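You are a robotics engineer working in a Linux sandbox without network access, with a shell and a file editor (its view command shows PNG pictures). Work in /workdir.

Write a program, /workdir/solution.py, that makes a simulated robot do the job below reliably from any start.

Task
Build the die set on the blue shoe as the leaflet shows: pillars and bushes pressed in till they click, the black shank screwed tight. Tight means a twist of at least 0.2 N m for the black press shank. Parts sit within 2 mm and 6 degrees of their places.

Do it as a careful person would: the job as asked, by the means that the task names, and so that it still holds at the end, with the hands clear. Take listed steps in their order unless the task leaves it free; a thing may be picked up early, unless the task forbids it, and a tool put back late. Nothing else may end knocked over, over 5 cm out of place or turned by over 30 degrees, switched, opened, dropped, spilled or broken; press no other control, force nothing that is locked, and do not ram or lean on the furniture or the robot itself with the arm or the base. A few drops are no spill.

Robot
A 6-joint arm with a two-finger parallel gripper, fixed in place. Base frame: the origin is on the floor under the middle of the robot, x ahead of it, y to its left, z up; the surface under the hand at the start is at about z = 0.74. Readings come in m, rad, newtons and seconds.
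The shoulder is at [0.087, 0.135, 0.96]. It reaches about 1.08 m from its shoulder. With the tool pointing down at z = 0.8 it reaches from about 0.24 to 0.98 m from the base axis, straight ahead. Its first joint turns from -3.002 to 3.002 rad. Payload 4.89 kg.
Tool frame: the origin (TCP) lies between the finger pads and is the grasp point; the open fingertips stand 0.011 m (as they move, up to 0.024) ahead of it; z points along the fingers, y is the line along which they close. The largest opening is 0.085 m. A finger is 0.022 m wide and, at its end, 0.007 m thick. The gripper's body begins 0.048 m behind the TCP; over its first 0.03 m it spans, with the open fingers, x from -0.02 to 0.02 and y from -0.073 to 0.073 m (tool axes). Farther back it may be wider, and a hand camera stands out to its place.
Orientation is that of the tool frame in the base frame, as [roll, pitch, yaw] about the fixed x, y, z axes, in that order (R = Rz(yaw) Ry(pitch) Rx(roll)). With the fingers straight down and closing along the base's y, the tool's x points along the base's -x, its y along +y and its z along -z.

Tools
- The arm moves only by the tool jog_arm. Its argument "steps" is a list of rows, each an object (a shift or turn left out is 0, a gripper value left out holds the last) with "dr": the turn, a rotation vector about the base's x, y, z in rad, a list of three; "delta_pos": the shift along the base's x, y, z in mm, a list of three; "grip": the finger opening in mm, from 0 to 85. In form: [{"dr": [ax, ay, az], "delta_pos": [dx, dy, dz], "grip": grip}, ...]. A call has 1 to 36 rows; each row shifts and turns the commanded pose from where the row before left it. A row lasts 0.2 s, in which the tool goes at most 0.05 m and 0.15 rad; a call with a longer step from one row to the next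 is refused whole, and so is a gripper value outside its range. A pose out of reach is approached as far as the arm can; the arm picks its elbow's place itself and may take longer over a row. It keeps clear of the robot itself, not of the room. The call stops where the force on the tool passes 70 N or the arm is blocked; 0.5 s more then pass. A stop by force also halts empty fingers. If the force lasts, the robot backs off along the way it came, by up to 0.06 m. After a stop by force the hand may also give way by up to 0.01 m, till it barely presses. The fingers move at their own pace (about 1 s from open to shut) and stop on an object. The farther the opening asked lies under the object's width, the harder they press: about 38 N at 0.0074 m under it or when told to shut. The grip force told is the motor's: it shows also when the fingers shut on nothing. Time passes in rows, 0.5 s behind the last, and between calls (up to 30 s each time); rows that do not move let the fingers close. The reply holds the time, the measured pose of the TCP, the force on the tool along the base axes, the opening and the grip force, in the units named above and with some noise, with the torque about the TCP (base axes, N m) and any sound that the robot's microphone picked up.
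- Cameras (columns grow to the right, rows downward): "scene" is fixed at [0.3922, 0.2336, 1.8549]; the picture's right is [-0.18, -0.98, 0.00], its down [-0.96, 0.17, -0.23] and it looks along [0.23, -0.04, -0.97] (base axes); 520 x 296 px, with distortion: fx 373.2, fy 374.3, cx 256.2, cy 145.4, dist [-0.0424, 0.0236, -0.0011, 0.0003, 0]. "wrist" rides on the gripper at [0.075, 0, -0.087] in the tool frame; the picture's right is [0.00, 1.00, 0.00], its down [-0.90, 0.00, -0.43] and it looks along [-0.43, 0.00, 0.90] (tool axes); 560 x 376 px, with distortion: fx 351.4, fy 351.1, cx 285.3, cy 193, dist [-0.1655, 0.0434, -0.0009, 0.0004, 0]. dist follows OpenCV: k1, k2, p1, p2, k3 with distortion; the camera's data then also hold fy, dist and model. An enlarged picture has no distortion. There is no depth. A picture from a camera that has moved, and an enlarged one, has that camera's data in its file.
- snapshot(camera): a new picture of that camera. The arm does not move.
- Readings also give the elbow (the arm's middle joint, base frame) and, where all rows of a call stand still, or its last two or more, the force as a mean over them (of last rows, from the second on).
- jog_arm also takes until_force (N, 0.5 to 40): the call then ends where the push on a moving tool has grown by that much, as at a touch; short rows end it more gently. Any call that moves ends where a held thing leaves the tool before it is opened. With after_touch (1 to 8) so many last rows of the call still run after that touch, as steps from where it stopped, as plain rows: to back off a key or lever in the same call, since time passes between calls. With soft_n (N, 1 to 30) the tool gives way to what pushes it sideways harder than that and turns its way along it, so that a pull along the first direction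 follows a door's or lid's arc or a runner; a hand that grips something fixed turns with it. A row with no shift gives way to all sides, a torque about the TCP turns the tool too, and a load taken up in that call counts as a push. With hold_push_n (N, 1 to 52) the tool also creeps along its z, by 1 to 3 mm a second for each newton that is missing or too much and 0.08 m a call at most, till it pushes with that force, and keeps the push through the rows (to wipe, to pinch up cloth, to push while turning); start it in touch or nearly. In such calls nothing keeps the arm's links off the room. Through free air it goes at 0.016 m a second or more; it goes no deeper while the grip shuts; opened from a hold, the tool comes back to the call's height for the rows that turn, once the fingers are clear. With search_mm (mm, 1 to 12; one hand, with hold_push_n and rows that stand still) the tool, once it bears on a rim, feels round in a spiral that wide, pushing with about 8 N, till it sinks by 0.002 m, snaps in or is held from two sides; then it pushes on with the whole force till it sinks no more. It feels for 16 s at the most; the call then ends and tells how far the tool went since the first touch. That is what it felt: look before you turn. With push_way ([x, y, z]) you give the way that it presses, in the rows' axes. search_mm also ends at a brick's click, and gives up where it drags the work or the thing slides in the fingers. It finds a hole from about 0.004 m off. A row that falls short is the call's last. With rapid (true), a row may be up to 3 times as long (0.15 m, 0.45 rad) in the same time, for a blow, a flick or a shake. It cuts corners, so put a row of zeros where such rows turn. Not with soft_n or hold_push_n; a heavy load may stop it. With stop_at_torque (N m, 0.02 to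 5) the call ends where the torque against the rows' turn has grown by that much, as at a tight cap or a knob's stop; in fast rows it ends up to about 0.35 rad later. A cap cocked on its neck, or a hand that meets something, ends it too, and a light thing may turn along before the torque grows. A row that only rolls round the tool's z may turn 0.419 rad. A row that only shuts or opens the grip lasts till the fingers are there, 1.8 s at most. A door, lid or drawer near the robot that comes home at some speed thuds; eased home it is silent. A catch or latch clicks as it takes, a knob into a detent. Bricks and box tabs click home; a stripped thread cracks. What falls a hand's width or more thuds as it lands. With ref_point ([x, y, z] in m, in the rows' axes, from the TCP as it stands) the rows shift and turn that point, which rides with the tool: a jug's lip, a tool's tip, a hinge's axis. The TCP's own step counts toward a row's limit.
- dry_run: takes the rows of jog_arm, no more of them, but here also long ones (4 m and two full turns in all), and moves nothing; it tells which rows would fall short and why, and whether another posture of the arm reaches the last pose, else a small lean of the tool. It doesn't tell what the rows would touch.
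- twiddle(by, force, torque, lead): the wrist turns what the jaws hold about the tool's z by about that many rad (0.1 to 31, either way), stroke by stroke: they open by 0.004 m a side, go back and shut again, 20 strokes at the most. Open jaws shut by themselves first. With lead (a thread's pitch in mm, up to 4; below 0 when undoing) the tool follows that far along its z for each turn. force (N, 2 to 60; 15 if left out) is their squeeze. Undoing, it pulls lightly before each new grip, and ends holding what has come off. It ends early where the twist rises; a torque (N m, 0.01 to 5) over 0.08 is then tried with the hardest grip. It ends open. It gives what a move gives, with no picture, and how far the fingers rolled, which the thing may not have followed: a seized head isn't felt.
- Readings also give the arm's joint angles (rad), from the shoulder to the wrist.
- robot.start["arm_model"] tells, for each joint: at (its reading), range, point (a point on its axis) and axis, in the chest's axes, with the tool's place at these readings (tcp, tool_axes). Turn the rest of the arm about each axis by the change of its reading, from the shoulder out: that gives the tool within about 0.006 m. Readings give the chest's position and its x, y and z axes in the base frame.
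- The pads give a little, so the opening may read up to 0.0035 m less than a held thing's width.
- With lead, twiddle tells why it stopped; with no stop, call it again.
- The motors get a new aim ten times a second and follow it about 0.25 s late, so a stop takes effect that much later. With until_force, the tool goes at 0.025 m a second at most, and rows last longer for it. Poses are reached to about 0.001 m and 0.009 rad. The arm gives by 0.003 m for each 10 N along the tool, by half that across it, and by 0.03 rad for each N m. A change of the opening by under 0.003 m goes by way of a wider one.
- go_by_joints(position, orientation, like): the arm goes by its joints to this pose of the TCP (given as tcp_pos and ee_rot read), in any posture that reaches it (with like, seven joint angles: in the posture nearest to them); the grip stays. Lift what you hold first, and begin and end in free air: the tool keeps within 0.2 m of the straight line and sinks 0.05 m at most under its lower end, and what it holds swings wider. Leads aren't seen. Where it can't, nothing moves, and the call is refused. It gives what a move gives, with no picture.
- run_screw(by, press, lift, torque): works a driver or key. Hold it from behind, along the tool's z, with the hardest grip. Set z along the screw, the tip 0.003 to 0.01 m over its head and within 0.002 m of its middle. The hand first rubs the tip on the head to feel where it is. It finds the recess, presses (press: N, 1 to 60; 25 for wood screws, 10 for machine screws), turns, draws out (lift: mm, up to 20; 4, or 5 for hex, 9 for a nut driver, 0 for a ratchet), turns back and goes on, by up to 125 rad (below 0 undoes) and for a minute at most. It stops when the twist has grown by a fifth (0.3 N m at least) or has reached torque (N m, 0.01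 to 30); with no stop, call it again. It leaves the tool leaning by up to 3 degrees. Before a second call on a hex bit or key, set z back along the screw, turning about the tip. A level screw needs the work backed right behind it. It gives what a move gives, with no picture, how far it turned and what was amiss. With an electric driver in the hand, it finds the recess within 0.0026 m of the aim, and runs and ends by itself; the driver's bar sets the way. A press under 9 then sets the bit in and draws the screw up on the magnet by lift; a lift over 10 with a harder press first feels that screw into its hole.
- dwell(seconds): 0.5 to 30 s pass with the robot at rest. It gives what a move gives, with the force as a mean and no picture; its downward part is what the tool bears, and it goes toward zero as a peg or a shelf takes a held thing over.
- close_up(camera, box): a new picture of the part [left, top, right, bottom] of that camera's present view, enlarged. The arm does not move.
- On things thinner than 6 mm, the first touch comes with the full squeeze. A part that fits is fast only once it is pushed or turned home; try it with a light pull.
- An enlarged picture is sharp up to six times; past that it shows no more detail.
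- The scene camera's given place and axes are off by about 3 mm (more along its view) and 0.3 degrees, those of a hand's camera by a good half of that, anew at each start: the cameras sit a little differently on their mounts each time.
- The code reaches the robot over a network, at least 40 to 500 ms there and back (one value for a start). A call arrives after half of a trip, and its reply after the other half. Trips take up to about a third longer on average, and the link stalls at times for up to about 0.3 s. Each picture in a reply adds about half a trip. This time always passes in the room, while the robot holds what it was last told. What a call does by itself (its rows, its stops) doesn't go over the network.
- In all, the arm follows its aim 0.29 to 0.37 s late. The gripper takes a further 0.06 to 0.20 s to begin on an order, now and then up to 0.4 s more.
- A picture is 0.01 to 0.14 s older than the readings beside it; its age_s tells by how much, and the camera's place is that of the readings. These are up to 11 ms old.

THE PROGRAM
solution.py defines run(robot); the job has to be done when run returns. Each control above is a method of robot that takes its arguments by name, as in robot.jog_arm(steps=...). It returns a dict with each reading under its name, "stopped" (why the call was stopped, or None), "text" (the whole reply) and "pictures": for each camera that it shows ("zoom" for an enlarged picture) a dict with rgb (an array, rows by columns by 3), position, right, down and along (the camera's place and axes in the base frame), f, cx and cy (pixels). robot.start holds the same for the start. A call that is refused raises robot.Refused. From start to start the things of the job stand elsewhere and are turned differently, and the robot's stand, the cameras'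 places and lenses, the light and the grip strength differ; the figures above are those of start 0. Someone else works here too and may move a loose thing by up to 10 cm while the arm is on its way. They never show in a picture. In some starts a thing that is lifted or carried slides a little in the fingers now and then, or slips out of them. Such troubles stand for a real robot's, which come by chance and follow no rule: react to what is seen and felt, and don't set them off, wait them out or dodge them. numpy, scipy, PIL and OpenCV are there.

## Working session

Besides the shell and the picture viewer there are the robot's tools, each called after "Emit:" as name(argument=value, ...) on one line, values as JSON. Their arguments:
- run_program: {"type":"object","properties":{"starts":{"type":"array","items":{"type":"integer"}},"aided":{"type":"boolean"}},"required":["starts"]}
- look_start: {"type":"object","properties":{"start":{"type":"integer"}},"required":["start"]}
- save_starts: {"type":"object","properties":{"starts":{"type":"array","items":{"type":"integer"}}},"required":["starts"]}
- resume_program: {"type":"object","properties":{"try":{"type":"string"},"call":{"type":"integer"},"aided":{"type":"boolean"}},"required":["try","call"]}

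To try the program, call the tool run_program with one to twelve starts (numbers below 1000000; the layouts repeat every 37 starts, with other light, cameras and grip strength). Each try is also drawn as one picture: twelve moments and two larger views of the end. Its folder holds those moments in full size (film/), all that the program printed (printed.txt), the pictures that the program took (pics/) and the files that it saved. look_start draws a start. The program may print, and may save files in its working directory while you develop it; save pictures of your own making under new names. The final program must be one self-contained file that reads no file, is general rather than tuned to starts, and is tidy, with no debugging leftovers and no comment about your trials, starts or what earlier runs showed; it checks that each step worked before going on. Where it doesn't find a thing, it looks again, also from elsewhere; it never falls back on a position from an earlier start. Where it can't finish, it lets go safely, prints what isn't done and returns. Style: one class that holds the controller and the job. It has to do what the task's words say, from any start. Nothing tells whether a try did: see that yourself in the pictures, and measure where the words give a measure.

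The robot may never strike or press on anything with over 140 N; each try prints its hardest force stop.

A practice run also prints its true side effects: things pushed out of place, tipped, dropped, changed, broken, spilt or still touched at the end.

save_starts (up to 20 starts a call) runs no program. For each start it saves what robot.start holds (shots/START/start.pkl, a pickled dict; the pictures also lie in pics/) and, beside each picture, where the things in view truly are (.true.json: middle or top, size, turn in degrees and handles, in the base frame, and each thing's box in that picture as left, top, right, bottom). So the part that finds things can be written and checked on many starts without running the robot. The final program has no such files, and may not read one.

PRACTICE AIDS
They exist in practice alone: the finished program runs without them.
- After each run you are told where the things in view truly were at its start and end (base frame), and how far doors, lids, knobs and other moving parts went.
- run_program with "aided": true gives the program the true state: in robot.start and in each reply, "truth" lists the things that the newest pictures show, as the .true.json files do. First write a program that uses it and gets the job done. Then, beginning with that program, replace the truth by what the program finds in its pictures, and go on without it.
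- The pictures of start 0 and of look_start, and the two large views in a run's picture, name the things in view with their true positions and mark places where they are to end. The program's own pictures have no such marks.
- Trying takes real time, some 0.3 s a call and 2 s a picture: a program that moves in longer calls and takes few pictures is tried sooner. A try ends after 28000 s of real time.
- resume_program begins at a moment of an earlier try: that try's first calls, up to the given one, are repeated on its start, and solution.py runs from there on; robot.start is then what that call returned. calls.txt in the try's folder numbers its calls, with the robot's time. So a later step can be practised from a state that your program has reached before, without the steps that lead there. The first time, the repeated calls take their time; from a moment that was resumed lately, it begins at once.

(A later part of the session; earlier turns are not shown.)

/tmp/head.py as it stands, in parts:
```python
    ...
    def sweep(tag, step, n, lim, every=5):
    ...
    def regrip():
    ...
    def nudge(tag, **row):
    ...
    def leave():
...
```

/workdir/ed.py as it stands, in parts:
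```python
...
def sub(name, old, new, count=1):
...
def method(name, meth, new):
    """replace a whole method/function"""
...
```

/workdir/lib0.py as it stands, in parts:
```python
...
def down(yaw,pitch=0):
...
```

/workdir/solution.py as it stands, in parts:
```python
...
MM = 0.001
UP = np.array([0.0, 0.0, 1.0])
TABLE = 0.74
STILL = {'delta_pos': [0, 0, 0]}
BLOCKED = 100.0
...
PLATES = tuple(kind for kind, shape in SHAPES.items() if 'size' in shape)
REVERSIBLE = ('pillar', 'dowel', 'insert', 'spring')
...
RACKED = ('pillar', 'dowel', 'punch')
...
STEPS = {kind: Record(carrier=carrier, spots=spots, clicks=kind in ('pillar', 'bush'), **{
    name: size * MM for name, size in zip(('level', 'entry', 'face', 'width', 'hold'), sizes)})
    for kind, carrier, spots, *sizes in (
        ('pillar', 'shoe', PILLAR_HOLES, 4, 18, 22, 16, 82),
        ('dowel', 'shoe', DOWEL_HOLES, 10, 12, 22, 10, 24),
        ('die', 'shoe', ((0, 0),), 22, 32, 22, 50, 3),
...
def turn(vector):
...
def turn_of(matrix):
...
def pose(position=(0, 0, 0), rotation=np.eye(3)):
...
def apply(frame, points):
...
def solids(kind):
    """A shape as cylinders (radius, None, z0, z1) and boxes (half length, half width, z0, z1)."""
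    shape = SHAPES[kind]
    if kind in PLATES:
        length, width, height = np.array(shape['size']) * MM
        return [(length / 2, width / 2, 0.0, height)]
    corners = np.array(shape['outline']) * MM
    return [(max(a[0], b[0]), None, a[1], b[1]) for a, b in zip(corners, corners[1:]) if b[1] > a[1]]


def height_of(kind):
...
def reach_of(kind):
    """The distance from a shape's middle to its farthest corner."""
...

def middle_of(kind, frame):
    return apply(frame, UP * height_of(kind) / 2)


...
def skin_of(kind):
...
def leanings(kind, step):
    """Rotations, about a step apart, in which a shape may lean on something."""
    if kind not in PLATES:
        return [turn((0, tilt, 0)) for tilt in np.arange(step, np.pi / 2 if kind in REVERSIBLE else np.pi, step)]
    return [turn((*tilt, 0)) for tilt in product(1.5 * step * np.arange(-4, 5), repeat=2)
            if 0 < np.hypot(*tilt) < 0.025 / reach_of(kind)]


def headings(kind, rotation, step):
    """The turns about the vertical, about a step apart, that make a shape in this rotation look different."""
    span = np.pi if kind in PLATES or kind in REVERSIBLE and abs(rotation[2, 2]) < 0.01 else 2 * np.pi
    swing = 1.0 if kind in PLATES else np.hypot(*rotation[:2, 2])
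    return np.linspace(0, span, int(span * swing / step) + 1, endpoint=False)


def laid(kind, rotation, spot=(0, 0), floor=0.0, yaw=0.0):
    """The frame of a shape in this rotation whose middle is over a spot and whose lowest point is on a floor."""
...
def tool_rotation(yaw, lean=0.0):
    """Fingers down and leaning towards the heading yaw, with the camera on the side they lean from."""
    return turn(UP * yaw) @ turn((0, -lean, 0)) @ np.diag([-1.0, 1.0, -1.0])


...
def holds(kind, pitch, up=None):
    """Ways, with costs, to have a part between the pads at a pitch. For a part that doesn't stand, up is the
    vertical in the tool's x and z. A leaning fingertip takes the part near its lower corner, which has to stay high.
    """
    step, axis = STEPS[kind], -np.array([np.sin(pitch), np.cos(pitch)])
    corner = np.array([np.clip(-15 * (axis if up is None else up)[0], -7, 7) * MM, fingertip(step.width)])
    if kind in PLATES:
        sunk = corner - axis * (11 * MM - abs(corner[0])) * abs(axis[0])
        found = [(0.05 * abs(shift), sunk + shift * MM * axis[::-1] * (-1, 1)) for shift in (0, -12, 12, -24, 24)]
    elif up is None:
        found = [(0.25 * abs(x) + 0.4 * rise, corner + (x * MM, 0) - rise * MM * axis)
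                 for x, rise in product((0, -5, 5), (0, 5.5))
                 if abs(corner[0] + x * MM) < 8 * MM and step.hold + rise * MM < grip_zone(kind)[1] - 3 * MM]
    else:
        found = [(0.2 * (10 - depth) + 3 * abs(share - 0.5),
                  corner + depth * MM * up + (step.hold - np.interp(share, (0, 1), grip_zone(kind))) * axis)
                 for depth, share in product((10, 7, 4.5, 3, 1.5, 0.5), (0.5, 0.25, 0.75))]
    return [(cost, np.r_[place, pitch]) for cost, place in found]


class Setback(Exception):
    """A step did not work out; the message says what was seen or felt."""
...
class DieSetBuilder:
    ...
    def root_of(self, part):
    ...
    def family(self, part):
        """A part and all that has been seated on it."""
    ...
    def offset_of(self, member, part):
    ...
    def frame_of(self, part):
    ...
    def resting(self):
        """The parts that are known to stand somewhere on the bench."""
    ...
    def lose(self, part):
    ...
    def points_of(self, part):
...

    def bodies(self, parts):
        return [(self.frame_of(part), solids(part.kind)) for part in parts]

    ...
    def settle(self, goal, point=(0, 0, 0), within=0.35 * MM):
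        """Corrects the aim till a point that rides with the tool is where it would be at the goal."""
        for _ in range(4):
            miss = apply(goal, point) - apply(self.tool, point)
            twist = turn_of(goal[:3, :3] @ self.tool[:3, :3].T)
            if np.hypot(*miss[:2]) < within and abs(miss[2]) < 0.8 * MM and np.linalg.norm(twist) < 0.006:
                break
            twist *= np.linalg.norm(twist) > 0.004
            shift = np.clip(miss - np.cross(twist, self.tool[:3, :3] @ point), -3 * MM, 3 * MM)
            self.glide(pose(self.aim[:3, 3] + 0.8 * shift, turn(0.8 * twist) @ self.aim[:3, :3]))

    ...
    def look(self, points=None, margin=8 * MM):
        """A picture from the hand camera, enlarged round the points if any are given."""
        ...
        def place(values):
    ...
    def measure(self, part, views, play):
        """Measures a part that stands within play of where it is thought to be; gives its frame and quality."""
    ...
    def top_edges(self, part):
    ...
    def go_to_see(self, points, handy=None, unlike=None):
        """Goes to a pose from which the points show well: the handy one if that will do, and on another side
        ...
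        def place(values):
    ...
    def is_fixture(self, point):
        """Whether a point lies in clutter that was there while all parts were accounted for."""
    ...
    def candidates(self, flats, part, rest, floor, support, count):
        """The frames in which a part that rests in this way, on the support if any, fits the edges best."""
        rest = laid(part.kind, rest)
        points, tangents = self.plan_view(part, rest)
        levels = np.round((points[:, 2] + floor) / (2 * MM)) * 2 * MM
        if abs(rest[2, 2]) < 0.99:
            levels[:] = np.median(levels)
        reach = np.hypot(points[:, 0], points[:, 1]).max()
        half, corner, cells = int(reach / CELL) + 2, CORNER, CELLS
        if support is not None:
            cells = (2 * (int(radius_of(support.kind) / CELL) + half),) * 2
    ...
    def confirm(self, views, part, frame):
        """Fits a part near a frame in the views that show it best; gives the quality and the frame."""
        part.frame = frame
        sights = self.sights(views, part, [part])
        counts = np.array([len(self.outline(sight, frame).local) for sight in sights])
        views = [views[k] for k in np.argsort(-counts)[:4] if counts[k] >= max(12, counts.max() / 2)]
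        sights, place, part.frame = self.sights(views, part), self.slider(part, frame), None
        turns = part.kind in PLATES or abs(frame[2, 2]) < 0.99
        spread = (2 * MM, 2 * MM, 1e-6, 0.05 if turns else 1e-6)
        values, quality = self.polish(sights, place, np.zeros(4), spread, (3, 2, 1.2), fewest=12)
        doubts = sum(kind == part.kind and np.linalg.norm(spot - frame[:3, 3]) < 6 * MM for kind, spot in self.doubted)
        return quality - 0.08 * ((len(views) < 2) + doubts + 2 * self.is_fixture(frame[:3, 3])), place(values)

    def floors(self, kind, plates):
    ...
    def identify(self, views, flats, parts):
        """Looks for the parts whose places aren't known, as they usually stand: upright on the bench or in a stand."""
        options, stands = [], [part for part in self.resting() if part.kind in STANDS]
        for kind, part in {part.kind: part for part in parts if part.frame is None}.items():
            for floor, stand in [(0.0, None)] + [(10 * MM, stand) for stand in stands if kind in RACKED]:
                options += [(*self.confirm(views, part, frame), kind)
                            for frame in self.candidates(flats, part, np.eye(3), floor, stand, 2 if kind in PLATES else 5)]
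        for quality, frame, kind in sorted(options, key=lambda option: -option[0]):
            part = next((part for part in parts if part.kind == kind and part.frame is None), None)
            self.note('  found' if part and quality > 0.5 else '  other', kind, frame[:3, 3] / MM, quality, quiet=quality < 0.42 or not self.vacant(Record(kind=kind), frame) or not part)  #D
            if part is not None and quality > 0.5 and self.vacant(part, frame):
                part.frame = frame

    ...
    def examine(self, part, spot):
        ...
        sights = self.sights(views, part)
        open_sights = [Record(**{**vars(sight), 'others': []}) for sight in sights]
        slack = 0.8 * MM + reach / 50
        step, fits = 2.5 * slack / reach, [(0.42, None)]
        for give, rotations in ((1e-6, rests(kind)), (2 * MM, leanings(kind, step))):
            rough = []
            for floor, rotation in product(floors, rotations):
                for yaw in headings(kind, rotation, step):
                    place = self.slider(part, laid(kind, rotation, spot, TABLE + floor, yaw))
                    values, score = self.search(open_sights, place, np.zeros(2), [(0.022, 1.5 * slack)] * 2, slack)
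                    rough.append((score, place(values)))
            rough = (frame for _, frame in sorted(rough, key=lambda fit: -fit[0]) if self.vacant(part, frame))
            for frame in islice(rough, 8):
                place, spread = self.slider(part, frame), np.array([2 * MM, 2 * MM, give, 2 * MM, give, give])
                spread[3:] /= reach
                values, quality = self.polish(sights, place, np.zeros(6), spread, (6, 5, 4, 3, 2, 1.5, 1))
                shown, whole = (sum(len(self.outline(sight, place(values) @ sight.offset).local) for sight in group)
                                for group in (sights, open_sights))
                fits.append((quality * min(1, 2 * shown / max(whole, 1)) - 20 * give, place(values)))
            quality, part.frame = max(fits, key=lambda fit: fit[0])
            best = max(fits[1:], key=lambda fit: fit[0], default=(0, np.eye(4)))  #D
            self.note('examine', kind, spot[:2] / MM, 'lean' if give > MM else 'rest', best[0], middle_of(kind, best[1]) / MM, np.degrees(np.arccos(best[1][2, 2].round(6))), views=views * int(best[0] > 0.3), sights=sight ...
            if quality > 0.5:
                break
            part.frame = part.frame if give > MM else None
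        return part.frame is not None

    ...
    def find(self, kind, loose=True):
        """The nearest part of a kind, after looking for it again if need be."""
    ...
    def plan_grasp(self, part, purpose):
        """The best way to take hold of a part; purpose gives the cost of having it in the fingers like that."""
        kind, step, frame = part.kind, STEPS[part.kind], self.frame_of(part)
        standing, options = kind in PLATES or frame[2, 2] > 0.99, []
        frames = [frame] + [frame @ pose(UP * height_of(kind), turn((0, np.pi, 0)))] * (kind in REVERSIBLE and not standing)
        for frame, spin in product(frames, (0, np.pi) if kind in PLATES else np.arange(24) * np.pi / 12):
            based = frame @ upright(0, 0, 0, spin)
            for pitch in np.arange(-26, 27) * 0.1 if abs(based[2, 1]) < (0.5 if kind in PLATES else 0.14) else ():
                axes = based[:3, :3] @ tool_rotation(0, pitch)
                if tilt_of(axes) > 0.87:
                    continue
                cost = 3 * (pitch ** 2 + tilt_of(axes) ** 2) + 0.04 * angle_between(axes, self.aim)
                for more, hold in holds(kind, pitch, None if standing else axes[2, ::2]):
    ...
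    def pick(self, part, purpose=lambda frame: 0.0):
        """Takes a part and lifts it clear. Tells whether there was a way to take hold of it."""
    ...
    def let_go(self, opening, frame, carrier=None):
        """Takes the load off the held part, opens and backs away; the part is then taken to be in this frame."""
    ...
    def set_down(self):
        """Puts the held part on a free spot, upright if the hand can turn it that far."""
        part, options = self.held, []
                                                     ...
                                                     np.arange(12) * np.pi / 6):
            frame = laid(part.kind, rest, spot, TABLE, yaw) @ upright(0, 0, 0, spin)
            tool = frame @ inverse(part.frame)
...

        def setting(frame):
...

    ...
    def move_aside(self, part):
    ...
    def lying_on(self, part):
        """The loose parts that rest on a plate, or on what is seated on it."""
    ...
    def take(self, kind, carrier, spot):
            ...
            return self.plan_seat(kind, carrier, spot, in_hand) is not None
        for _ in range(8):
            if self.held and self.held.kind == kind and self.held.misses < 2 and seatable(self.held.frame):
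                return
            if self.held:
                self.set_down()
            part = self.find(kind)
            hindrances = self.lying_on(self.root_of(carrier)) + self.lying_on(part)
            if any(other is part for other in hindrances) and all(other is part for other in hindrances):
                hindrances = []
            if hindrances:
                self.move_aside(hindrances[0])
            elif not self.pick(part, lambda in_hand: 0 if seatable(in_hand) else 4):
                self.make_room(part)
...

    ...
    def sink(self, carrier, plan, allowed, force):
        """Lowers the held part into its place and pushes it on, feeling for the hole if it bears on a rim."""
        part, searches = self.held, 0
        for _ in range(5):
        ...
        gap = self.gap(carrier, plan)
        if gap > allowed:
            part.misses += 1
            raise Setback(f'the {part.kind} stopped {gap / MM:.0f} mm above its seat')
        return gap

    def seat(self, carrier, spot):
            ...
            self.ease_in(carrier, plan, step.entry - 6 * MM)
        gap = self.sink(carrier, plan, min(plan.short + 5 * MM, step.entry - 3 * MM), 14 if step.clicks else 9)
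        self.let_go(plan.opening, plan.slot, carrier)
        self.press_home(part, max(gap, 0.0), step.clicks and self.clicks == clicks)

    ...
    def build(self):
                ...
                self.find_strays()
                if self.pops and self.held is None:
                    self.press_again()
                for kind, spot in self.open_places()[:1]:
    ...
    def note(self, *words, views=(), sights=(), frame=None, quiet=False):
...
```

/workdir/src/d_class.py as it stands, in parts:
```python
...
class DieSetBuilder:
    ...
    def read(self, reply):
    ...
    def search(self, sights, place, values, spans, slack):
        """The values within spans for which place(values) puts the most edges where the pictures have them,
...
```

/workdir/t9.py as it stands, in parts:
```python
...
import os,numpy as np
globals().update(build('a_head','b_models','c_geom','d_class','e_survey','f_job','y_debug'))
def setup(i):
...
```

Emit:
run_program(starts=[12,45,54], aided=true)

```text
start 12: the program ran to its end; ended at 579 s after 365 calls; force stops 0; side effects: none; picture: runs/026_start12/film.png
truly, at the start (base frame, m): blue die shoe middle [0.832, -0.054, 0.751], turned 26.0 degrees; steel dowel middle [0.929, 0.145, 0.772], turned -81.0 degrees; steel dowel middle [0.936, 0.101, 0.772], turned -81.0 degrees; black die plate middle [0.588, 0.065, 0.747], turned -173.0 degrees; brass stripper plate middle [0.695, 0.396, 0.746], turned -141.0 degrees; aluminium top shoe middle [0.617, -0.232, 0.749], turned -133.0 degrees; round die insert middle [0.891, -0.188, 0.747], turned -175.0 degrees; green die spring middle [0.738, 0.064, 0.765], turned 123.0 degrees; headed punch middle [0.96, -0.458, 0.765], turned 14.0 degrees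; round die insert middle [0.885, -0.545, 0.747], turned 160.0 degrees; green die spring middle [0.64, 0.284, 0.765], turned 104.0 degrees; headed punch middle [0.937, -0.166, 0.765], turned 86.0 degrees; guide pillar middle [0.915, 0.236, 0.806], turned -81.0 degrees; guide pillar middle [0.922, 0.19, 0.806], turned -81.0 degrees; bronze guide bush middle [0.69, -0.054, 0.753], turned -51.0 degrees; bronze guide bush middle [0.814, -0.506, 0.753], turned -84.0 degrees
truly, at the end (base frame, m): blue die shoe middle [0.832, -0.054, 0.751], turned 26.0 degrees; steel dowel middle [0.929, 0.145, 0.772], turned -81.0 degrees; steel dowel middle [0.936, 0.101, 0.772], turned -81.0 degrees; black die plate middle [0.588, 0.065, 0.747], turned -173.0 degrees; brass stripper plate middle [0.695, 0.396, 0.746], turned -141.0 degrees; aluminium top shoe middle [0.832, -0.054, 0.821], turned -154.0 degrees; round die insert middle [0.891, -0.188, 0.747], turned -175.0 degrees; green die spring middle [0.892, -0.025, 0.787], turned 118.0 degrees; headed punch middle [0.96, -0.458, 0.765], turned 14.0 degrees; round die insert middle [0.885, -0.545, 0.747], turned 160.0 degrees; green die spring middle [0.773, -0.083, 0.787], turned 100.0 degrees; headed punch middle [0.937, -0.166, 0.765], turned 86.0 degrees; guide pillar middle [0.892, -0.025, 0.8], turned -85.0 degrees; guide pillar middle [0.773, -0.082, 0.8], turned -86.0 degrees; bronze guide bush middle [0.773, -0.082, 0.827], turned -85.0 degrees; bronze guide bush middle [0.892, -0.025, 0.827], turned -103.0 degrees
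(t-154) 6 1 5 5 2 [0.7](t-154,p63) 6 8 6 9 10 [0.8](t-154,p57) 9 9 12 13 15 [0.9](t-154,p51) 14 16 20 20 19 [1.0](t-154,p45) 17 25 25 27 27 [1.1](t-154,p40) 29 30 28 30 27 [1.2](t-154,p34) 36 82 (t-155,p33)
The die set is built.

start 45: the program ran to its end; ended at 664 s after 406 calls; force stops 0; side effects: none; picture: runs/026_start45/film.png
truly, at the start (base frame, m): blue die shoe middle [0.762, 0.075, 0.751], turned -175.0 degrees; black die plate middle [0.526, 0.143, 0.747], turned -30.0 degrees; brass stripper plate middle [0.65, 0.294, 0.746], turned -80.0 degrees; aluminium top shoe middle [0.677, -0.158, 0.749], turned -89.0 degrees; round die insert middle [0.508, -0.403, 0.747], turned -9.0 degrees; green die spring middle [0.49, 0.306, 0.765], turned 152.0 degrees; headed punch middle [0.769, -0.465, 0.765], turned -178.0 degrees; green die spring middle [0.679, 0.4, 0.765], turned -15.0 degrees; headed punch middle [0.604, -0.03, 0.765], turned -36.0 degrees; guide pillar middle [0.871, 0.319, 0.806], turned -115.0 degrees; guide pillar middle [0.851, 0.278, 0.806], turned -115.0 degrees; bronze guide bush middle [0.665, -0.374, 0.753], turned 53.0 degrees; bronze guide bush middle [0.505, -0.153, 0.753], turned 38.0 degrees; black press shank middle [0.748, -0.07, 0.766], turned 115.0 degrees
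truly, at the end (base frame, m): blue die shoe middle [0.762, 0.074, 0.751], turned -175.0 degrees; black die plate middle [0.526, 0.143, 0.747], turned -30.0 degrees; brass stripper plate middle [0.65, 0.294, 0.746], turned -80.0 degrees; aluminium top shoe middle [0.762, 0.074, 0.821], turned -175.0 degrees; green die spring middle [0.696, 0.068, 0.787], turned 157.0 degrees; headed punch middle [0.769, -0.465, 0.765], turned -178.0 degrees; headed punch middle [0.604, -0.03, 0.765], turned -36.0 degrees; guide pillar middle [0.827, 0.08, 0.8], turned -111.0 degrees; guide pillar middle [0.696, 0.069, 0.8], turned -111.0 degrees; bronze guide bush middle [0.827, 0.08, 0.827], turned -93.0 degrees; bronze guide bush middle [0.696, 0.069, 0.827], turned -48.0 degrees; black press shank middle [0.762, 0.074, 0.847], turned 134.0 degrees
(t-175,p-175) 5 6 4 4 5 [0.7](t-175,p179) 8 4 8 3 2 [0.8](t-175,p173) 5 2 3 0 5 [0.9](t-175,p168) 7 3 3 3 6 [1.0](t-175,p162) 6 8 10 11 9 [1.1](t-175,p156) 12 13 14 19 13 [1.2](t-175,p151) 16 18 20 21 24 [1.3](t-175,p145) 24 27 22 25 28 [1.4](t-175,p140) 28 27 30 25 39 [1.5](t-175,p134) 59 62 55 56 45 [1.6](t-175,p134) 42 52 57 65 73 (t-175,p134)
The die set is built.

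start 54: the program ran to its end; ended at 745 s after 485 calls; force stops 0; side effects: none; picture: runs/026_start54/film.png
truly, at the start (base frame, m): blue die shoe middle [0.733, 0.04, 0.751], turned -82.0 degrees; steel dowel middle [0.868, 0.275, 0.772], turned -73.0 degrees; steel dowel middle [0.881, 0.233, 0.772], turned -73.0 degrees; black die plate middle [0.9, 0.076, 0.747], turned -11.0 degrees; brass stripper plate middle [0.568, 0.096, 0.746], turned 112.0 degrees; aluminium top shoe middle [0.641, -0.146, 0.749], turned -163.0 degrees; round die insert middle [0.562, -0.226, 0.747], turned 74.0 degrees; green die spring middle [0.628, 0.232, 0.765], turned 112.0 degrees; headed punch middle [0.886, -0.096, 0.765], turned -9.0 degrees; round die insert middle [0.647, -0.315, 0.747], turned -51.0 degrees; green die spring middle [0.784, 0.511, 0.765], turned -35.0 degrees; headed punch middle [0.899, -0.06, 0.765], turned 119.0 degrees; guide pillar middle [0.841, 0.363, 0.806], turned -73.0 degrees; guide pillar middle [0.854, 0.319, 0.806], turned -73.0 degrees; bronze guide bush middle [0.516, -0.241, 0.753], turned 144.0 degrees; bronze guide bush middle [0.922, -0.185, 0.753], turned 33.0 degrees
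truly, at the end (base frame, m): blue die shoe middle [0.733, 0.04, 0.751], turned -82.0 degrees; steel dowel middle [0.868, 0.275, 0.772], turned -73.0 degrees; steel dowel middle [0.881, 0.233, 0.772], turned -73.0 degrees; black die plate middle [0.9, 0.076, 0.747], turned -11.0 degrees; brass stripper plate middle [0.568, 0.096, 0.746], turned 112.0 degrees; aluminium top shoe middle [0.733, 0.04, 0.821], turned -83.0 degrees; round die insert middle [0.562, -0.226, 0.747], turned 74.0 degrees; green die spring middle [0.742, -0.026, 0.787], turned 119.0 degrees; headed punch middle [0.886, -0.096, 0.765], turned -9.0 degrees; round die insert middle [0.647, -0.315, 0.747], turned -51.0 degrees; green die spring middle [0.725, 0.105, 0.787], turned -9.0 degrees; headed punch middle [0.899, -0.06, 0.765], turned 119.0 degrees; guide pillar middle [0.724, 0.105, 0.8], turned -66.0 degrees; guide pillar middle [0.742, -0.025, 0.8], turned -51.0 degrees; bronze guide bush middle [0.741, -0.026, 0.827], turned -179.0 degrees; bronze guide bush middle [0.725, 0.105, 0.827], turned 116.0 degrees
Setback: the bush does not sit in its place.
(t-82,p-179) 6 1 2 2 -2 [0.7](t-82,p176) 6 2 4 4 3 [0.8](t-83,p170) 3 4 3 5 3 [0.9](t-83,p164) 5 2 6 4 4 [1.0](t-83,p158) 5 8 8 13 10 [1.1](t-83,p153) 15 15 15 17 18 [1.2](t-83,p147) 18 22 24 22 25 [1.3](t-83,p141) 26 28 26 29 27 [1.4](t-83,p136) 31 28 27 29 66 [1.5](t-83,p131) 63 59 51 55 30 [1.6](t-83,p131) 33 42 54 62 68 [1.7](t-83,p131) 79 (t-83,p131)
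The die set is built.
```

```bash
cd /workdir && cat /tmp/head.py - > solution.py <<'EOF'
    sweep('fwd', -0.04, 13, 0.75, 3)
    for v in ([0,0,2],[0,0,2],[0,0,-4]):
        nudge('z', delta_pos=v)
    nudge('down', delta_pos=[0,0,-5])
    sweep('back pressed', 0.02, 10, 0.75, 3)
    sweep('fwd pressed', -0.02, 14, 0.75, 3)
    nudge('up', delta_pos=[0,0,8])
    sweep('back pulled', 0.02, 14, 0.75, 3)
    sweep('fwd pulled', -0.02, 14, 0.75, 3)
    nudge('mid', delta_pos=[0,0,-3])
    for k in range(4):
        regrip()
        sweep('on', -0.025, 12, 1.6, 3)
    leave()
EOF
```

```text
(no output)
```

Emit:
resume_program(try="021_start45", call=586, aided=true)

```text
start 45: the program ran to its end; ended at 1114 s after 188 calls; force stops 0; side effects: none; picture: runs/027_start45/film.png
truly, at the start (base frame, m): blue die shoe middle [0.762, 0.075, 0.751], turned -175.0 degrees; black die plate middle [0.526, 0.143, 0.747], turned -30.0 degrees; brass stripper plate middle [0.65, 0.294, 0.746], turned -80.0 degrees; aluminium top shoe middle [0.677, -0.158, 0.749], turned -89.0 degrees; round die insert middle [0.508, -0.403, 0.747], turned -9.0 degrees; green die spring middle [0.49, 0.306, 0.765], turned 152.0 degrees; headed punch middle [0.769, -0.465, 0.765], turned -178.0 degrees; green die spring middle [0.679, 0.4, 0.765], turned -15.0 degrees; headed punch middle [0.604, -0.03, 0.765], turned -36.0 degrees; guide pillar middle [0.871, 0.319, 0.806], turned -115.0 degrees; guide pillar middle [0.851, 0.278, 0.806], turned -115.0 degrees; bronze guide bush middle [0.665, -0.374, 0.753], turned 53.0 degrees; bronze guide bush middle [0.505, -0.153, 0.753], turned 38.0 degrees; black press shank middle [0.748, -0.07, 0.766], turned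 115.0 degrees
truly, at the end (base frame, m): blue die shoe middle [0.762, 0.075, 0.751], turned -175.0 degrees; black die plate middle [0.762, 0.075, 0.769], turned 5.0 degrees; brass stripper plate middle [0.761, 0.074, 0.782], turned -175.0 degrees; aluminium top shoe middle [0.762, 0.075, 0.821], turned 5.0 degrees; green die spring middle [0.696, 0.069, 0.787], turned 156.0 degrees; green die spring middle [0.828, 0.08, 0.787], turned -11.0 degrees; guide pillar middle [0.828, 0.08, 0.8], turned -110.0 degrees; guide pillar middle [0.696, 0.069, 0.8], turned -111.0 degrees; bronze guide bush middle [0.696, 0.069, 0.827], turned 146.0 degrees; bronze guide bush middle [0.828, 0.08, 0.827], turned 132.0 degrees; black press shank middle [0.762, 0.075, 0.847], turned 116.0 degrees; drilled beech block middle [0.842, 0.258, 0.754], turned -115.0 degrees; short beech block middle [0.767, -0.195, 0.754], turned -90.0 degrees; leaflet middle [1.076, -0.057, 0.873], turned -79.0 degrees
fwd [0.01, -0.03, 0.1] [-0.5, 0.9, 0.4] (t5,p-177) 3 3 5 (t5,p176) 0 4 13 (t5,p169) 14 13 19 (t5,p162) 21 25 32 (t5,p156) 10 (t5,p153)
z [-0.04, 0.03, 0.06] [-0.1, 0.2, -5.1]  (t5,p153)
z [-0.05, 0.0, 0.0] [-0.6, -0.3, -7.6]  (t5,p153)
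z [0.03, -0.01, 0.05] [-0.2, 2.8, -4.2]  (t5,p153)
down [0.02, 0.04, 0.04] [-1.6, 1.8, 5.5]  (t5,p153)
back pressed [0.01, 0.05, -0.19] [-0.4, 0.2, 9.5] (t5,p153) -3 -6 -27 (t5,p156) -26 -30 -28 (t5,p159) -28 -20 -19 (t5,p163) -19 (t5,p164)
fwd pressed [-0.02, 0.07, 0.06] [-0.4, -0.4, 6.6] (t5,p164) 21 21 23 (t5,p161) 24 25 28 (t5,p158) 26 28 7 (t5,p154) 4 5 9 (t5,p151) 4 6 (t5,p148)
up [-0.02, -0.1, 0.01] [3.4, -0.8, -8.3]  (t5,p148)
back pulled [-0.01, -0.04, -0.2] [0.4, -1.1, -8.2] (t5,p148) -8 -5 -5 (t5,p152) -6 0 -2 (t5,p155) -2 -6 -3 (t5,p159) -5 -21 -22 (t5,p162) -23 -20 (t5,p164)
fwd pulled [-0.1, 0.0, -0.01] [2.0, -3.1, -8.4] (t5,p164) 16 21 23 (t5,p161) 20 24 26 (t5,p158) 26 29 10 (t5,p154) 2 8 9 (t5,p151) 8 -1 (t5,p148)
mid [-0.02, -0.01, -0.04] [0.4, -1.0, -4.7]  (t5,p148)
on [0.04, 0.04, 0.4] [0.0, -0.4, -2.9] (t5,p149) 2 5 7 (t5,p144) 13 17 19 (t5,p140) 23 26 29 (t5,p136) 39 35 40 (t5,p132) (t5,p132)
on [0.05, -0.01, 0.57] [0.9, -0.5, -1.4] (t5,p132) 43 55 51 (t5,p129) 52 61 59 (t5,p127) 47 40 41 (t5,p126) 42 51 57 (t5,p125) (t5,p125)
on [-0.02, 0.09, 0.6] [-0.1, 0.3, 0.3] (t5,p125) 64 71 75 (t5,p123) 72 82 82 (t5,p121) 78 65 62 (t5,p120) 63 61 60 (t5,p119) (t5,p119)
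on [0.0, 0.01, 0.67] [-0.6, 0.6, 0.1] (t5,p119) 55 43 43 (t5,p118) 45 56 64 (t5,p118) 70 80 83 (t5,p117) 82 68 67 (t5,p116) (t5,p116)
```

```bash
cd /workdir && ./lg 026_start54 170 | grep -B12 -A14 "SETBACK" | head -50; ./mk && sed -e "s/SKIP = .*/SKIP = ('dowel', 'die', 'insert', 'stripper')/" /tmp/exp_tail.py >> solution.py
```

```text
 301.8 c36 gripped [ 922.  -184.7  778.9] [ 0.  -0.1 -0.1] [0.02, 0.03, 0.01] open 28.4 33.60 
 301.8 c36 measure bush [ 0.1  0.1  0.  -0. ] 0.78 d032
 301.8 c36 ref [-0.1  0.1 -3.7] 0.78 0.78 hold [ 0.1 22.9  1.5] 
 306.7 c37 measure top [0.1 0.1 0.  4.8] 0.74 d033
 313.8 c37 slot bush [ 704.6 -127.1  741.8] short 1.91 
 313.8 c37 above [ 705.7 -127.9  760.3] [-0.3  0.2 -1.5] [0.03, 0.0, 0.01] open 28.4 33.50 
 317.7 c37 pushed [ 705.4 -127.2  749. ] [-4.3  1.7  9.8] [-0.02, 0.02, 0.03] open 28.4 33.90 
 335.4 c37 searched [ 708.3 -126.1  742.7] [-0.4  0.2  7.1] [0.14, 0.23, 0.08] open 28.4 34.00 the tool went since the first touch: [0.0029, 0.0009, -0.0001] 
 344.9 c37 HEARD heard: snap 
 349.7 c37 pressed -0.5 [ 706.1 -127.1  791.8] [-3.9  2.  16.5] [0.09, -0.01, 0.02] open 18.9 1.40 
 352.4 c37 seated bush [ 0.  -0.  11.8 -0.  -0.  -0.1] 0.09 d034
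 354.6 c38 seated bush [ 0.1 -0.3 14.7 -0.   0.   0.5] 0.09 d035
 354.6 c38 SETBACK the bush does not sit in its place 
 357.6 c38 seated bush [ 0.7 -0.1  3.1 -0.   0.7  0.2] 0.10 d036
 360.1 c38 seated bush [ 0.5 -0.4 11.8 -0.   0.9  0.9] 0.21 d037
 363.9 c40 examine bush [ 704.6 -127.1] rest 0.60 [ 709.  -125.8  753.2] 0.00 d038 d039
 363.9 c43 grasp bush 2.62 [ 0. 29.  0.] 43.00 
 370.3 c43 measure bush [-0.2  0.1  0.  -0. ] 0.56 d040
 370.3 c47 grasp bush 2.61 [ 0. 29.  0.] 43.00 
 380.6 c47 gripped [ 708.8 -126.   785.4] [-0.  -0.1  0.5] [0.01, 0.05, -0.02] open 28.8 33.80 
 380.6 c47 measure bush [ 0.6  1.   0.  -0. ] 0.31 d041
 380.6 c47 ref [ 0.6 -2.1 -0.8] 0.31 0.76 hold [-0.4 29.4 -2.7] 
 382.7 c47 HEARD heard: pop 
 384.2 c47 measure top [  3.5   1.    0.  -14.5] 0.67 d042
 390.4 c48 slot bush [ 708.4 -127.   741.8] short 0.00 
 390.4 c48 above [ 708.5 -127.3  761.4] [ 0.2  0.4 -0.2] [0.0, 0.04, -0.01] open 28.8 34.20 
 392.7 c48 HEARD heard: snap 
1811 solution.py
```

Emit:
run_program(starts=[45,54,52], aided=true)

```text
start 45: the program ran to its end; ended at 726 s after 459 calls; force stops 0; side effects: none; picture: runs/028_start45/film.png
truly, at the start (base frame, m): blue die shoe middle [0.762, 0.075, 0.751], turned -175.0 degrees; black die plate middle [0.526, 0.143, 0.747], turned -30.0 degrees; brass stripper plate middle [0.65, 0.294, 0.746], turned -80.0 degrees; aluminium top shoe middle [0.677, -0.158, 0.749], turned -89.0 degrees; round die insert middle [0.508, -0.403, 0.747], turned -9.0 degrees; green die spring middle [0.49, 0.306, 0.765], turned 152.0 degrees; headed punch middle [0.769, -0.465, 0.765], turned -178.0 degrees; green die spring middle [0.679, 0.4, 0.765], turned -15.0 degrees; headed punch middle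 [0.604, -0.03, 0.765], turned -36.0 degrees; guide pillar middle [0.871, 0.319, 0.806], turned -115.0 degrees; guide pillar middle [0.851, 0.278, 0.806], turned -115.0 degrees; bronze guide bush middle [0.665, -0.374, 0.753], turned 53.0 degrees; bronze guide bush middle [0.505, -0.153, 0.753], turned 38.0 degrees; black press shank middle [0.748, -0.07, 0.766], turned 115.0 degrees
truly, at the end (base frame, m): blue die shoe middle [0.762, 0.075, 0.751], turned -175.0 degrees; black die plate middle [0.526, 0.143, 0.747], turned -30.0 degrees; brass stripper plate middle [0.65, 0.294, 0.746], turned -80.0 degrees; aluminium top shoe middle [0.762, 0.075, 0.821], turned -175.0 degrees; green die spring middle [0.696, 0.069, 0.787], turned 157.0 degrees; guide pillar middle [0.828, 0.08, 0.8], turned -111.0 degrees; guide pillar middle [0.696, 0.069, 0.8], turned -110.0 degrees; bronze guide bush middle [0.828, 0.08, 0.827], turned -78.0 degrees; bronze guide bush middle [0.696, 0.069, 0.827], turned -47.0 degrees; black press shank middle [0.762, 0.075, 0.847], turned 122.0 degrees
(t-175,p-176) -1 2 1 3 3 [0.7](t-175,p178) 2 3 1 5 3 [0.8](t-175,p173) 4 -1 10 13 15 [0.9](t-175,p167) 18 19 19 18 25 [1.0](t-175,p161) 23 24 24 29 30 [1.1](t-175,p156) 4 7 6 7 7 [1.2](t-175,p150) 5 7 7 12 12 [1.3](t-175,p144) 13 16 16 25 24 [1.4](t-175,p138) 27 31 32 34 39 [1.5](t-175,p133) 44 51 52 58 55 [1.6](t-175,p128) 61 61 59 54 54 [1.7](t-175,p125) 51 55 45 41 42 [1.8](t-175,p124) 38 53 54 69 67 [1.9](t-175,p122) 75 (t-175,p122)
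The die set is built.

start 54: the program ran to its end; ended at 678 s after 460 calls; force stops 0; side effects: none; picture: runs/028_start54/film.png
truly, at the start (base frame, m): blue die shoe middle [0.733, 0.04, 0.751], turned -82.0 degrees; steel dowel middle [0.868, 0.275, 0.772], turned -73.0 degrees; steel dowel middle [0.881, 0.233, 0.772], turned -73.0 degrees; black die plate middle [0.9, 0.076, 0.747], turned -11.0 degrees; brass stripper plate middle [0.568, 0.096, 0.746], turned 112.0 degrees; aluminium top shoe middle [0.641, -0.146, 0.749], turned -163.0 degrees; round die insert middle [0.562, -0.226, 0.747], turned 74.0 degrees; green die spring middle [0.628, 0.232, 0.765], turned 112.0 degrees; headed punch middle [0.886, -0.096, 0.765], turned -9.0 degrees; round die insert middle [0.647, -0.315, 0.747], turned -51.0 degrees; green die spring middle [0.784, 0.511, 0.765], turned -35.0 degrees; headed punch middle [0.899, -0.06, 0.765], turned 119.0 degrees; guide pillar middle [0.841, 0.363, 0.806], turned -73.0 degrees; guide pillar middle [0.854, 0.319, 0.806], turned -73.0 degrees; bronze guide bush middle [0.516, -0.241, 0.753], turned 144.0 degrees; bronze guide bush middle [0.922, -0.185, 0.753], turned 33.0 degrees
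truly, at the end (base frame, m): blue die shoe middle [0.733, 0.04, 0.751], turned -82.0 degrees; steel dowel middle [0.868, 0.275, 0.772], turned -73.0 degrees; steel dowel middle [0.881, 0.233, 0.772], turned -73.0 degrees; black die plate middle [0.9, 0.076, 0.747], turned -11.0 degrees; brass stripper plate middle [0.568, 0.096, 0.746], turned 112.0 degrees; aluminium top shoe middle [0.733, 0.04, 0.821], turned -83.0 degrees; round die insert middle [0.562, -0.226, 0.747], turned 74.0 degrees; green die spring middle [0.742, -0.025, 0.787], turned 105.0 degrees; round die insert middle [0.647, -0.315, 0.747], turned -51.0 degrees; green die spring middle [0.724, 0.106, 0.787], turned -57.0 degrees; guide pillar middle [0.725, 0.106, 0.8], turned -65.0 degrees; guide pillar middle [0.742, -0.025, 0.8], turned -50.0 degrees; bronze guide bush middle [0.741, -0.025, 0.827], turned -149.0 degrees; bronze guide bush middle [0.725, 0.106, 0.827], turned 114.0 degrees; black press shank middle [0.733, 0.04, 0.847], turned 122.0 degrees
(t-82,p-163) 0 2 4 4 2 [0.7](t-82,p-168) 4 -5 3 -4 1 [0.8](t-82,p-174) 2 2 -1 -5 1 [0.9](t-82,p180) 8 4 1 1 5 [1.0](t-82,p174) 3 5 1 12 10 [1.1](t-83,p168) 15 12 14 7 5 [1.2](t-83,p162) 5 3 4 7 4 [1.3](t-83,p157) 5 6 6 5 4 [1.4](t-82,p151) 10 4 6 7 9 [1.5](t-83,p145) 12 10 11 13 17 [1.6](t-83,p139) 11 19 18 26 30 [1.7](t-83,p134) 32 31 43 43 45 [1.8](t-83,p129) 44 52 54 61 59 [1.9](t-83,p123) 71 (t-83,p122)
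The die set is built.

start 52: the program ran to its end; ended at 783 s after 569 calls; force stops 0; side effects: none; picture: runs/028_start52/film.png
truly, at the start (base frame, m): blue die shoe middle [0.661, -0.033, 0.751], turned -7.0 degrees; steel dowel middle [0.742, 0.132, 0.772], turned -107.0 degrees; steel dowel middle [0.73, 0.09, 0.772], turned -107.0 degrees; black die plate middle [0.658, 0.335, 0.747], turned -80.0 degrees; brass stripper plate middle [0.967, 0.315, 0.746], turned 4.0 degrees; aluminium top shoe middle [0.731, -0.246, 0.749], turned -92.0 degrees; round die insert middle [0.663, -0.352, 0.747], turned 150.0 degrees; green die spring middle [0.869, 0.128, 0.765], turned -9.0 degrees; headed punch middle [0.583, -0.36, 0.765], turned 115.0 degrees; round die insert middle [0.826, -0.481, 0.747], turned 21.0 degrees; green die spring middle [0.856, 0.195, 0.765], turned 166.0 degrees; headed punch middle [0.842, -0.126, 0.765], turned 170.0 degrees; guide pillar middle [0.768, 0.22, 0.806], turned -107.0 degrees; guide pillar middle [0.755, 0.176, 0.806], turned -107.0 degrees; bronze guide bush middle [0.919, -0.574, 0.753], turned -92.0 degrees; bronze guide bush middle [0.75, -0.543, 0.753], turned -151.0 degrees
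truly, at the end (base frame, m): blue die shoe middle [0.661, -0.033, 0.751], turned -7.0 degrees; steel dowel middle [0.742, 0.132, 0.772], turned -107.0 degrees; steel dowel middle [0.73, 0.09, 0.772], turned -107.0 degrees; black die plate middle [0.658, 0.335, 0.747], turned -80.0 degrees; brass stripper plate middle [0.967, 0.315, 0.746], turned 4.0 degrees; aluminium top shoe middle [0.661, -0.033, 0.821], turned -8.0 degrees; round die insert middle [0.663, -0.352, 0.747], turned 150.0 degrees; green die spring middle [0.595, -0.025, 0.787], turned -16.0 degrees; round die insert middle [0.826, -0.481, 0.747], turned 21.0 degrees; green die spring middle [0.727, -0.041, 0.787], turned 173.0 degrees; guide pillar middle [0.595, -0.024, 0.8], turned -114.0 degrees; guide pillar middle [0.726, -0.041, 0.8], turned -114.0 degrees; bronze guide bush middle [0.596, -0.024, 0.827], turned 9.0 degrees; bronze guide bush middle [0.726, -0.042, 0.827], turned -68.0 degrees; black press shank middle [0.661, -0.033, 0.847], turned -86.0 degrees; drilled beech block middle [0.749, 0.155, 0.754], turned -107.0 degrees
Setback: the bush stopped 7 mm above its seat.
Setback: the bush has slipped out of the fingers.
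(t-8) -1 4 4 4 1 [0.7](t-8) 8 3 7 5 6 [0.8](t-8) 6 3 5 3 4 [0.9](t-8) 3 4 5 4 7 [1.0](t-8) 8 1 -1 3 1 [1.1](t-8,p-65) 3 4 0 2 5 [1.2](t-8,p-71) 22 1 7 3 7 [1.3](t-8,p-77) 4 3 5 5 8 [1.4](t-8,p-83) 30 33 29 48 51 [1.5](t-8,p-86) 41 43 43 44 48 [1.6](t-8,p-86) 52 54 58 46 36 [1.7](t-8,p-86) 38 34 48 57 59 [1.8](t-8,p-86) 58 40 47 42 51 [1.9](t-8,p-86) 59 62 65 67 73 (t-8,p-86)
The die set is built.
```

```bash
cd /workdir && cat > /tmp/st.py <<'EOF'
import re,glob,sys,numpy as np,collections
err=collections.defaultdict(list); srch=collections.Counter()
for f in sorted(glob.glob('runs/01[5-7]*/log.txt')+glob.glob('runs/02*/log.txt')):
    L=open(f).read().split('\n')
    for i,l in enumerate(L):
        m=re.search(r' slot (\w+) \[(.*?)\]',l)
        if m:
            a=np.array(m.group(2).split(),float); b=np.array(re.search(r'above \[(.*?)\]',L[i+1]).group(1).split(),float)
            s=any('searched' in x for x in L[i+1:i+6]); r=any('rocked' in x for x in L[i+1:i+6])
            e=np.hypot(*(a-b)[:2]); err[m.group(1)].append(e); srch[m.group(1)]+=s
            if s or r: print(f[5:17],m.group(1),'err %.1f'%e, 'search' if s else 'rock', (b-a)[:2].round(1))
for k,v in err.items(): print(k,len(v),np.percentile(v,[50,75,90,100]).round(2),srch[k])
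EOF
python3 /tmp/st.py
```

```text
017_start12/ punch err 1.0 search [-1.   0.3]
017_start17/ insert err 1.1 search [1.  0.5]
017_start19/ punch err 1.1 rock [-0.9 -0.6]
017_start9/l spring err 0.2 search [-0.2 -0.1]
017_start9/l punch err 0.2 rock [ 0.  -0.2]
021_start12/ insert err 0.7 search [ 0.2 -0.7]
021_start52/ spring err 0.3 search [-0.3  0. ]
026_start54/ bush err 1.4 search [ 1.1 -0.8]
028_start52/ spring err 0.5 search [ 0.1 -0.5]
pillar 52 [0.5  0.73 1.03 2.06] 0
dowel 40 [0.5  0.71 0.91 1.14] 0
die 20 [0.49 0.71 0.92 1.  ] 0
insert 40 [0.56 0.85 1.07 1.3 ] 2
stripper 19 [0.32 0.5  0.64 0.81] 0
spring 50 [0.39 0.61 0.73 1.87] 3
bush 52 [0.39 0.64 0.89 1.36] 1
top 25 [0.3  0.5  0.74 1.17] 0
punch 44 [0.5  0.77 1.02 1.28] 1
shank 25 [0.42 0.78 0.88 1.13] 0
```

```bash
cd /workdir && grep -n "laid(" src/*.py | grep -v "^src/x_" && cat > /tmp/e2.py <<'EOF'
from ed import sub, method
sub('c_geom', """    if kind in PLATES:
        return [np.eye(3)]
    volumes""", """    if kind in PLATES:
        return [np.eye(3)] + [OVER, turn((0, np.pi / 2, 0)), turn((np.pi / 2, 0, 0))] * (kind in STEPS)
    volumes""")
sub('a_head', "TABLE = 0.74\n", "OVER = np.diag([-1.0, 1.0, -1.0])\nTABLE = 0.74\n")
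sub('c_geom', "@ np.diag([-1.0, 1.0, -1.0])", "@ OVER")
sub('c_geom', """    return [turn((*tilt, 0)) for tilt in product(1.5 * step * np.arange(-4, 5), repeat=2)
            if 0 < np.hypot(*tilt) < 0.025 / reach_of(kind)]""",
"""    return [turn((*tilt, 0)) @ rest for tilt in product(1.5 * step * np.arange(-4, 5), repeat=2)
            if 0 < np.hypot(*tilt) < 0.025 / reach_of(kind) for rest in rests(kind)[:2]]""")
sub('c_geom', """    span = np.pi if kind in PLATES or kind in REVERSIBLE and abs(rotation[2, 2]) < 0.01 else 2 * np.pi
""", """    alike = abs(rotation[2, 2]) > 0.5 if kind in PLATES else kind in REVERSIBLE and abs(rotation[2, 2]) < 0.01
    span = np.pi if alike else 2 * np.pi
""")
method('c_geom', 'laid', '')
sub('c_geom', "def middle_of(kind, frame):", '''def overturned(kind, frame):
    """The frame of a shape that fills the same space upside down."""
    return frame @ pose(UP * height_of(kind), OVER)


def middle_of(kind, frame):''')
sub('d_class', "    def bodies(self, parts):", '''    def laid(self, part, rotation, spot=(0, 0), floor=0.0, yaw=0.0):
        """The frame of a part in this rotation whose middle is over a spot and whose lowest point is on a floor."""
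        frame = pose(rotation=turn(UP * yaw) @ rotation) @ pose(-UP * height_of(part.kind) / 2)
        lowest = min(apply(frame @ self.offset_of(member, part), skin_of(member.kind))[:, 2].min()
                     for member in self.family(part))
        return pose((*spot[:2], floor - lowest)) @ frame

    def bodies(self, parts):''')
sub('e_survey', "rest = laid(part.kind, rest)", "rest = self.laid(part, rest)")
sub('e_survey', "laid(kind, rotation, spot, TABLE + floor, yaw)", "self.laid(part, rotation, spot, TABLE + floor, yaw)")
sub('f_job', "laid(part.kind, rest, spot, TABLE, yaw)", "self.laid(part, rest, spot, TABLE, yaw)")
sub('f_job', "[frame @ pose(UP * height_of(kind), turn((0, np.pi, 0)))] * (kind", "[overturned(kind, frame)] * (kind")
sub('c_geom', """        sunk = corner - axis * (11 * MM - abs(corner[0])) * abs(axis[0])
""", """        # Upside down, a plate is held as near to its top as otherwise to its foot.
        side = np.sign(np.cos(pitch))
        corner[0] *= side
        sunk = corner - axis * (side * (11 * MM - abs(corner[0])) * abs(axis[0])
                                + (side < 0) * (height_of(kind) - 2 * step.hold))
""")
# identify: plates that went missing may lie upside down
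sub('e_survey', """            for floor, stand in [(0.0, None)] + [(10 * MM, stand) for stand in stands if kind in RACKED]:
                options += [(*self.confirm(views, part, frame), kind)
                            for frame in self.candidates(flats, part, np.eye(3), floor, stand, 2 if kind in PLATES else 5)]
""", """            floors = [(0.0, None)] + [(10 * MM, stand) for stand in stands if kind in RACKED]
            sides = 2 if kind in PLATES and part.last is not None else 1
            for rest, (floor, stand) in product(rests(kind)[:sides], floors):
                frames = self.candidates(flats, part, rest, floor, stand, 2 if kind in PLATES else 5)
                options += [(*self.confirm(views, part, frame), kind) for frame in frames]
""")
sub('e_survey', """        return quality - 0.08 * ((len(views) < 2) + doubts + 2 * self.is_fixture(frame[:3, 3])), place(values)
""", """        doubts += (len(views) < 2) + 2 * self.is_fixture(frame[:3, 3])
        return quality - 0.08 * doubts - oddness(part.kind, frame), place(values)
""")
sub('e_survey', "fits.append((quality * min(1, 2 * shown / max(whole, 1)) - 20 * give, place(values)))",
 "fits.append((quality * min(1, 2 * shown / max(whole, 1)) - 20 * give - oddness(kind, frame), place(values)))")
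sub('c_geom', "def headings(kind,", '''def oddness(kind, frame):
    """How much better an overturned plate has to match than an upright one."""
    return 0.04 * (kind in PLATES and frame[2, 2] < 0.5)


def headings(kind,''')
sub('f_job', """            hindrances = self.lying_on(self.root_of(carrier)) + self.lying_on(part)
            if any(other is part for other in hindrances) and all(other is part for other in hindrances):
                hindrances = []
            if hindrances:
                self.move_aside(hindrances[0])
""", """            hindrances = [other for other in self.lying_on(self.root_of(carrier)) + self.lying_on(part)
                          if other is not part]
            if hindrances:
                self.move_aside(hindrances[0])
            elif carrier.carrier is None and carrier.kind == 'top' and carrier.frame[2, 2] < 0.99:
                self.move_aside(carrier)
""")
sub('f_job', "                if self.pops and self.held is None:\n",
 "                level = all(self.frame_of(part)[2, 2] > 0.99 for part in self.resting() if part.carrier)\n                if self.pops and level and self.held is None:\n")
# after a search the carrier may have been pushed along
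sub('f_job', """        if gap > allowed:
            part.misses += 1
            raise Setback(f'the {part.kind} stopped {gap / MM:.0f} mm above its seat')
        return gap
""", """        if gap > allowed:
            part.misses += 1
            raise Setback(f'the {part.kind} stopped {gap / MM:.0f} mm above its seat')
        return gap, searches > 0
""")
sub('f_job', """        gap = self.sink(carrier, plan, min(plan.short + 5 * MM, step.entry - 3 * MM), 14 if step.clicks else 9)
        self.let_go(plan.opening, plan.slot, carrier)
""", """        allowed = min(plan.short + 5 * MM, step.entry - 3 * MM)
        gap, searched = self.sink(carrier, plan, allowed, 14 if step.clicks else 9)
        self.let_go(plan.opening, plan.slot, carrier)
        if searched:
            # Feeling for the hole may have pushed the carrier along.
            self.remeasure(self.root_of(carrier))
""")
sub('f_job', '''        """Lowers the held part into its place and pushes it on, feeling for the hole if it bears on a rim."""''',
'''        """Lowers the held part into its place and pushes it on, feeling for the hole if it bears on a rim.
        Gives the gap that is left, and whether it had to feel."""''')
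method('e_survey', 'locate', '''
    def remeasure(self, part, handy=None):
        """Measures a loose part from close by, from another side if need be. Tells whether it was there."""
        unlike = None
        for _ in range(2):
            self.go_to_see(self.top_edges(part), handy, unlike)
            frame, quality = self.measure(part, [self.look(self.points_of(part))], 7 * MM)
            if quality > 0.38:
                # The shoe's place is known from several sides, so a small difference is the single view's.
                corners = apply(frame, skin_of(part.kind)) - apply(part.frame, skin_of(part.kind))
                if part.kind != 'shoe' or np.abs(corners).max() > 0.8 * MM:
                    part.frame = frame
                return True
            unlike = self.aim
        return False

    def locate(self, part, handy=None):
        """Measures a loose part, and gives it up for missing if it isn't there."""
        if not self.remeasure(part, handy):
            self.doubted.append((part.kind, part.frame[:3, 3]))
            self.lose(part)
            raise Setback(f'the {part.kind} is not where it was seen')
''')
sub('d_class', """        for _ in range(4):
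            miss = apply(goal, point) - apply(self.tool, point)
            twist = turn_of(goal[:3, :3] @ self.tool[:3, :3].T)
""", """        for _ in range(8):
            miss = apply(goal, point) - apply(self.tool, point)
            twist = turn_of(goal[:3, :3] @ self.tool[:3, :3].T)
            self.note('   settle', miss / MM, twist / MM, quiet=within > 0.4 * MM)  #D
""")
EOF
PYTHONPATH=. python3 /tmp/e2.py && ./mk && cat > /tmp/flip_tail.py <<'EOF'

class Exp(DieSetBuilder):
    SKIP = ('dowel', 'insert', 'punch', 'shank')
    done = []
    def open_places(self):
        return [p for p in super().open_places() if p[0] not in self.SKIP]
    def sabotage(self, kind, carrier, spot):
        global rests
        if kind in ('die', 'stripper', 'top') and kind not in self.done:
            self.done.append(kind)
            part, real = self.find(kind), rests
            for target, rest in ((0.8, real(kind)[2]), (2.3, real(kind)[1])):
                self.note('SABOTAGE', kind, target)
                if not self.pick(part, lambda h: 0 if abs(np.arccos(-h[2, 2]) - target) < 0.06 else 50):
                    self.note('SABOTAGE no grasp'); return
                rests = lambda k: [rest]
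                try:
                    self.set_down()
                finally:
                    rests = real
            self.lose(part)
            if kind != 'die':
                part.last = part.last + (0.0, 0.15, 0)
            self.note('SABOTAGE done')
            raise Setback('sabotage')


def run(robot):
    Exp(robot).run()
EOF
cat /tmp/flip_tail.py >> solution.py
```

```text
src/c_geom.py:131:def laid(kind, rotation, spot=(0, 0), floor=0.0, yaw=0.0):
src/e_survey.py:71:        rest = laid(part.kind, rest)
src/e_survey.py:188:                    place = self.slider(part, laid(kind, rotation, spot, TABLE + floor, yaw))
src/f_job.py:150:            frame = laid(part.kind, rest, spot, TABLE, yaw) @ upright(0, 0, 0, spin)
1844 solution.py
```

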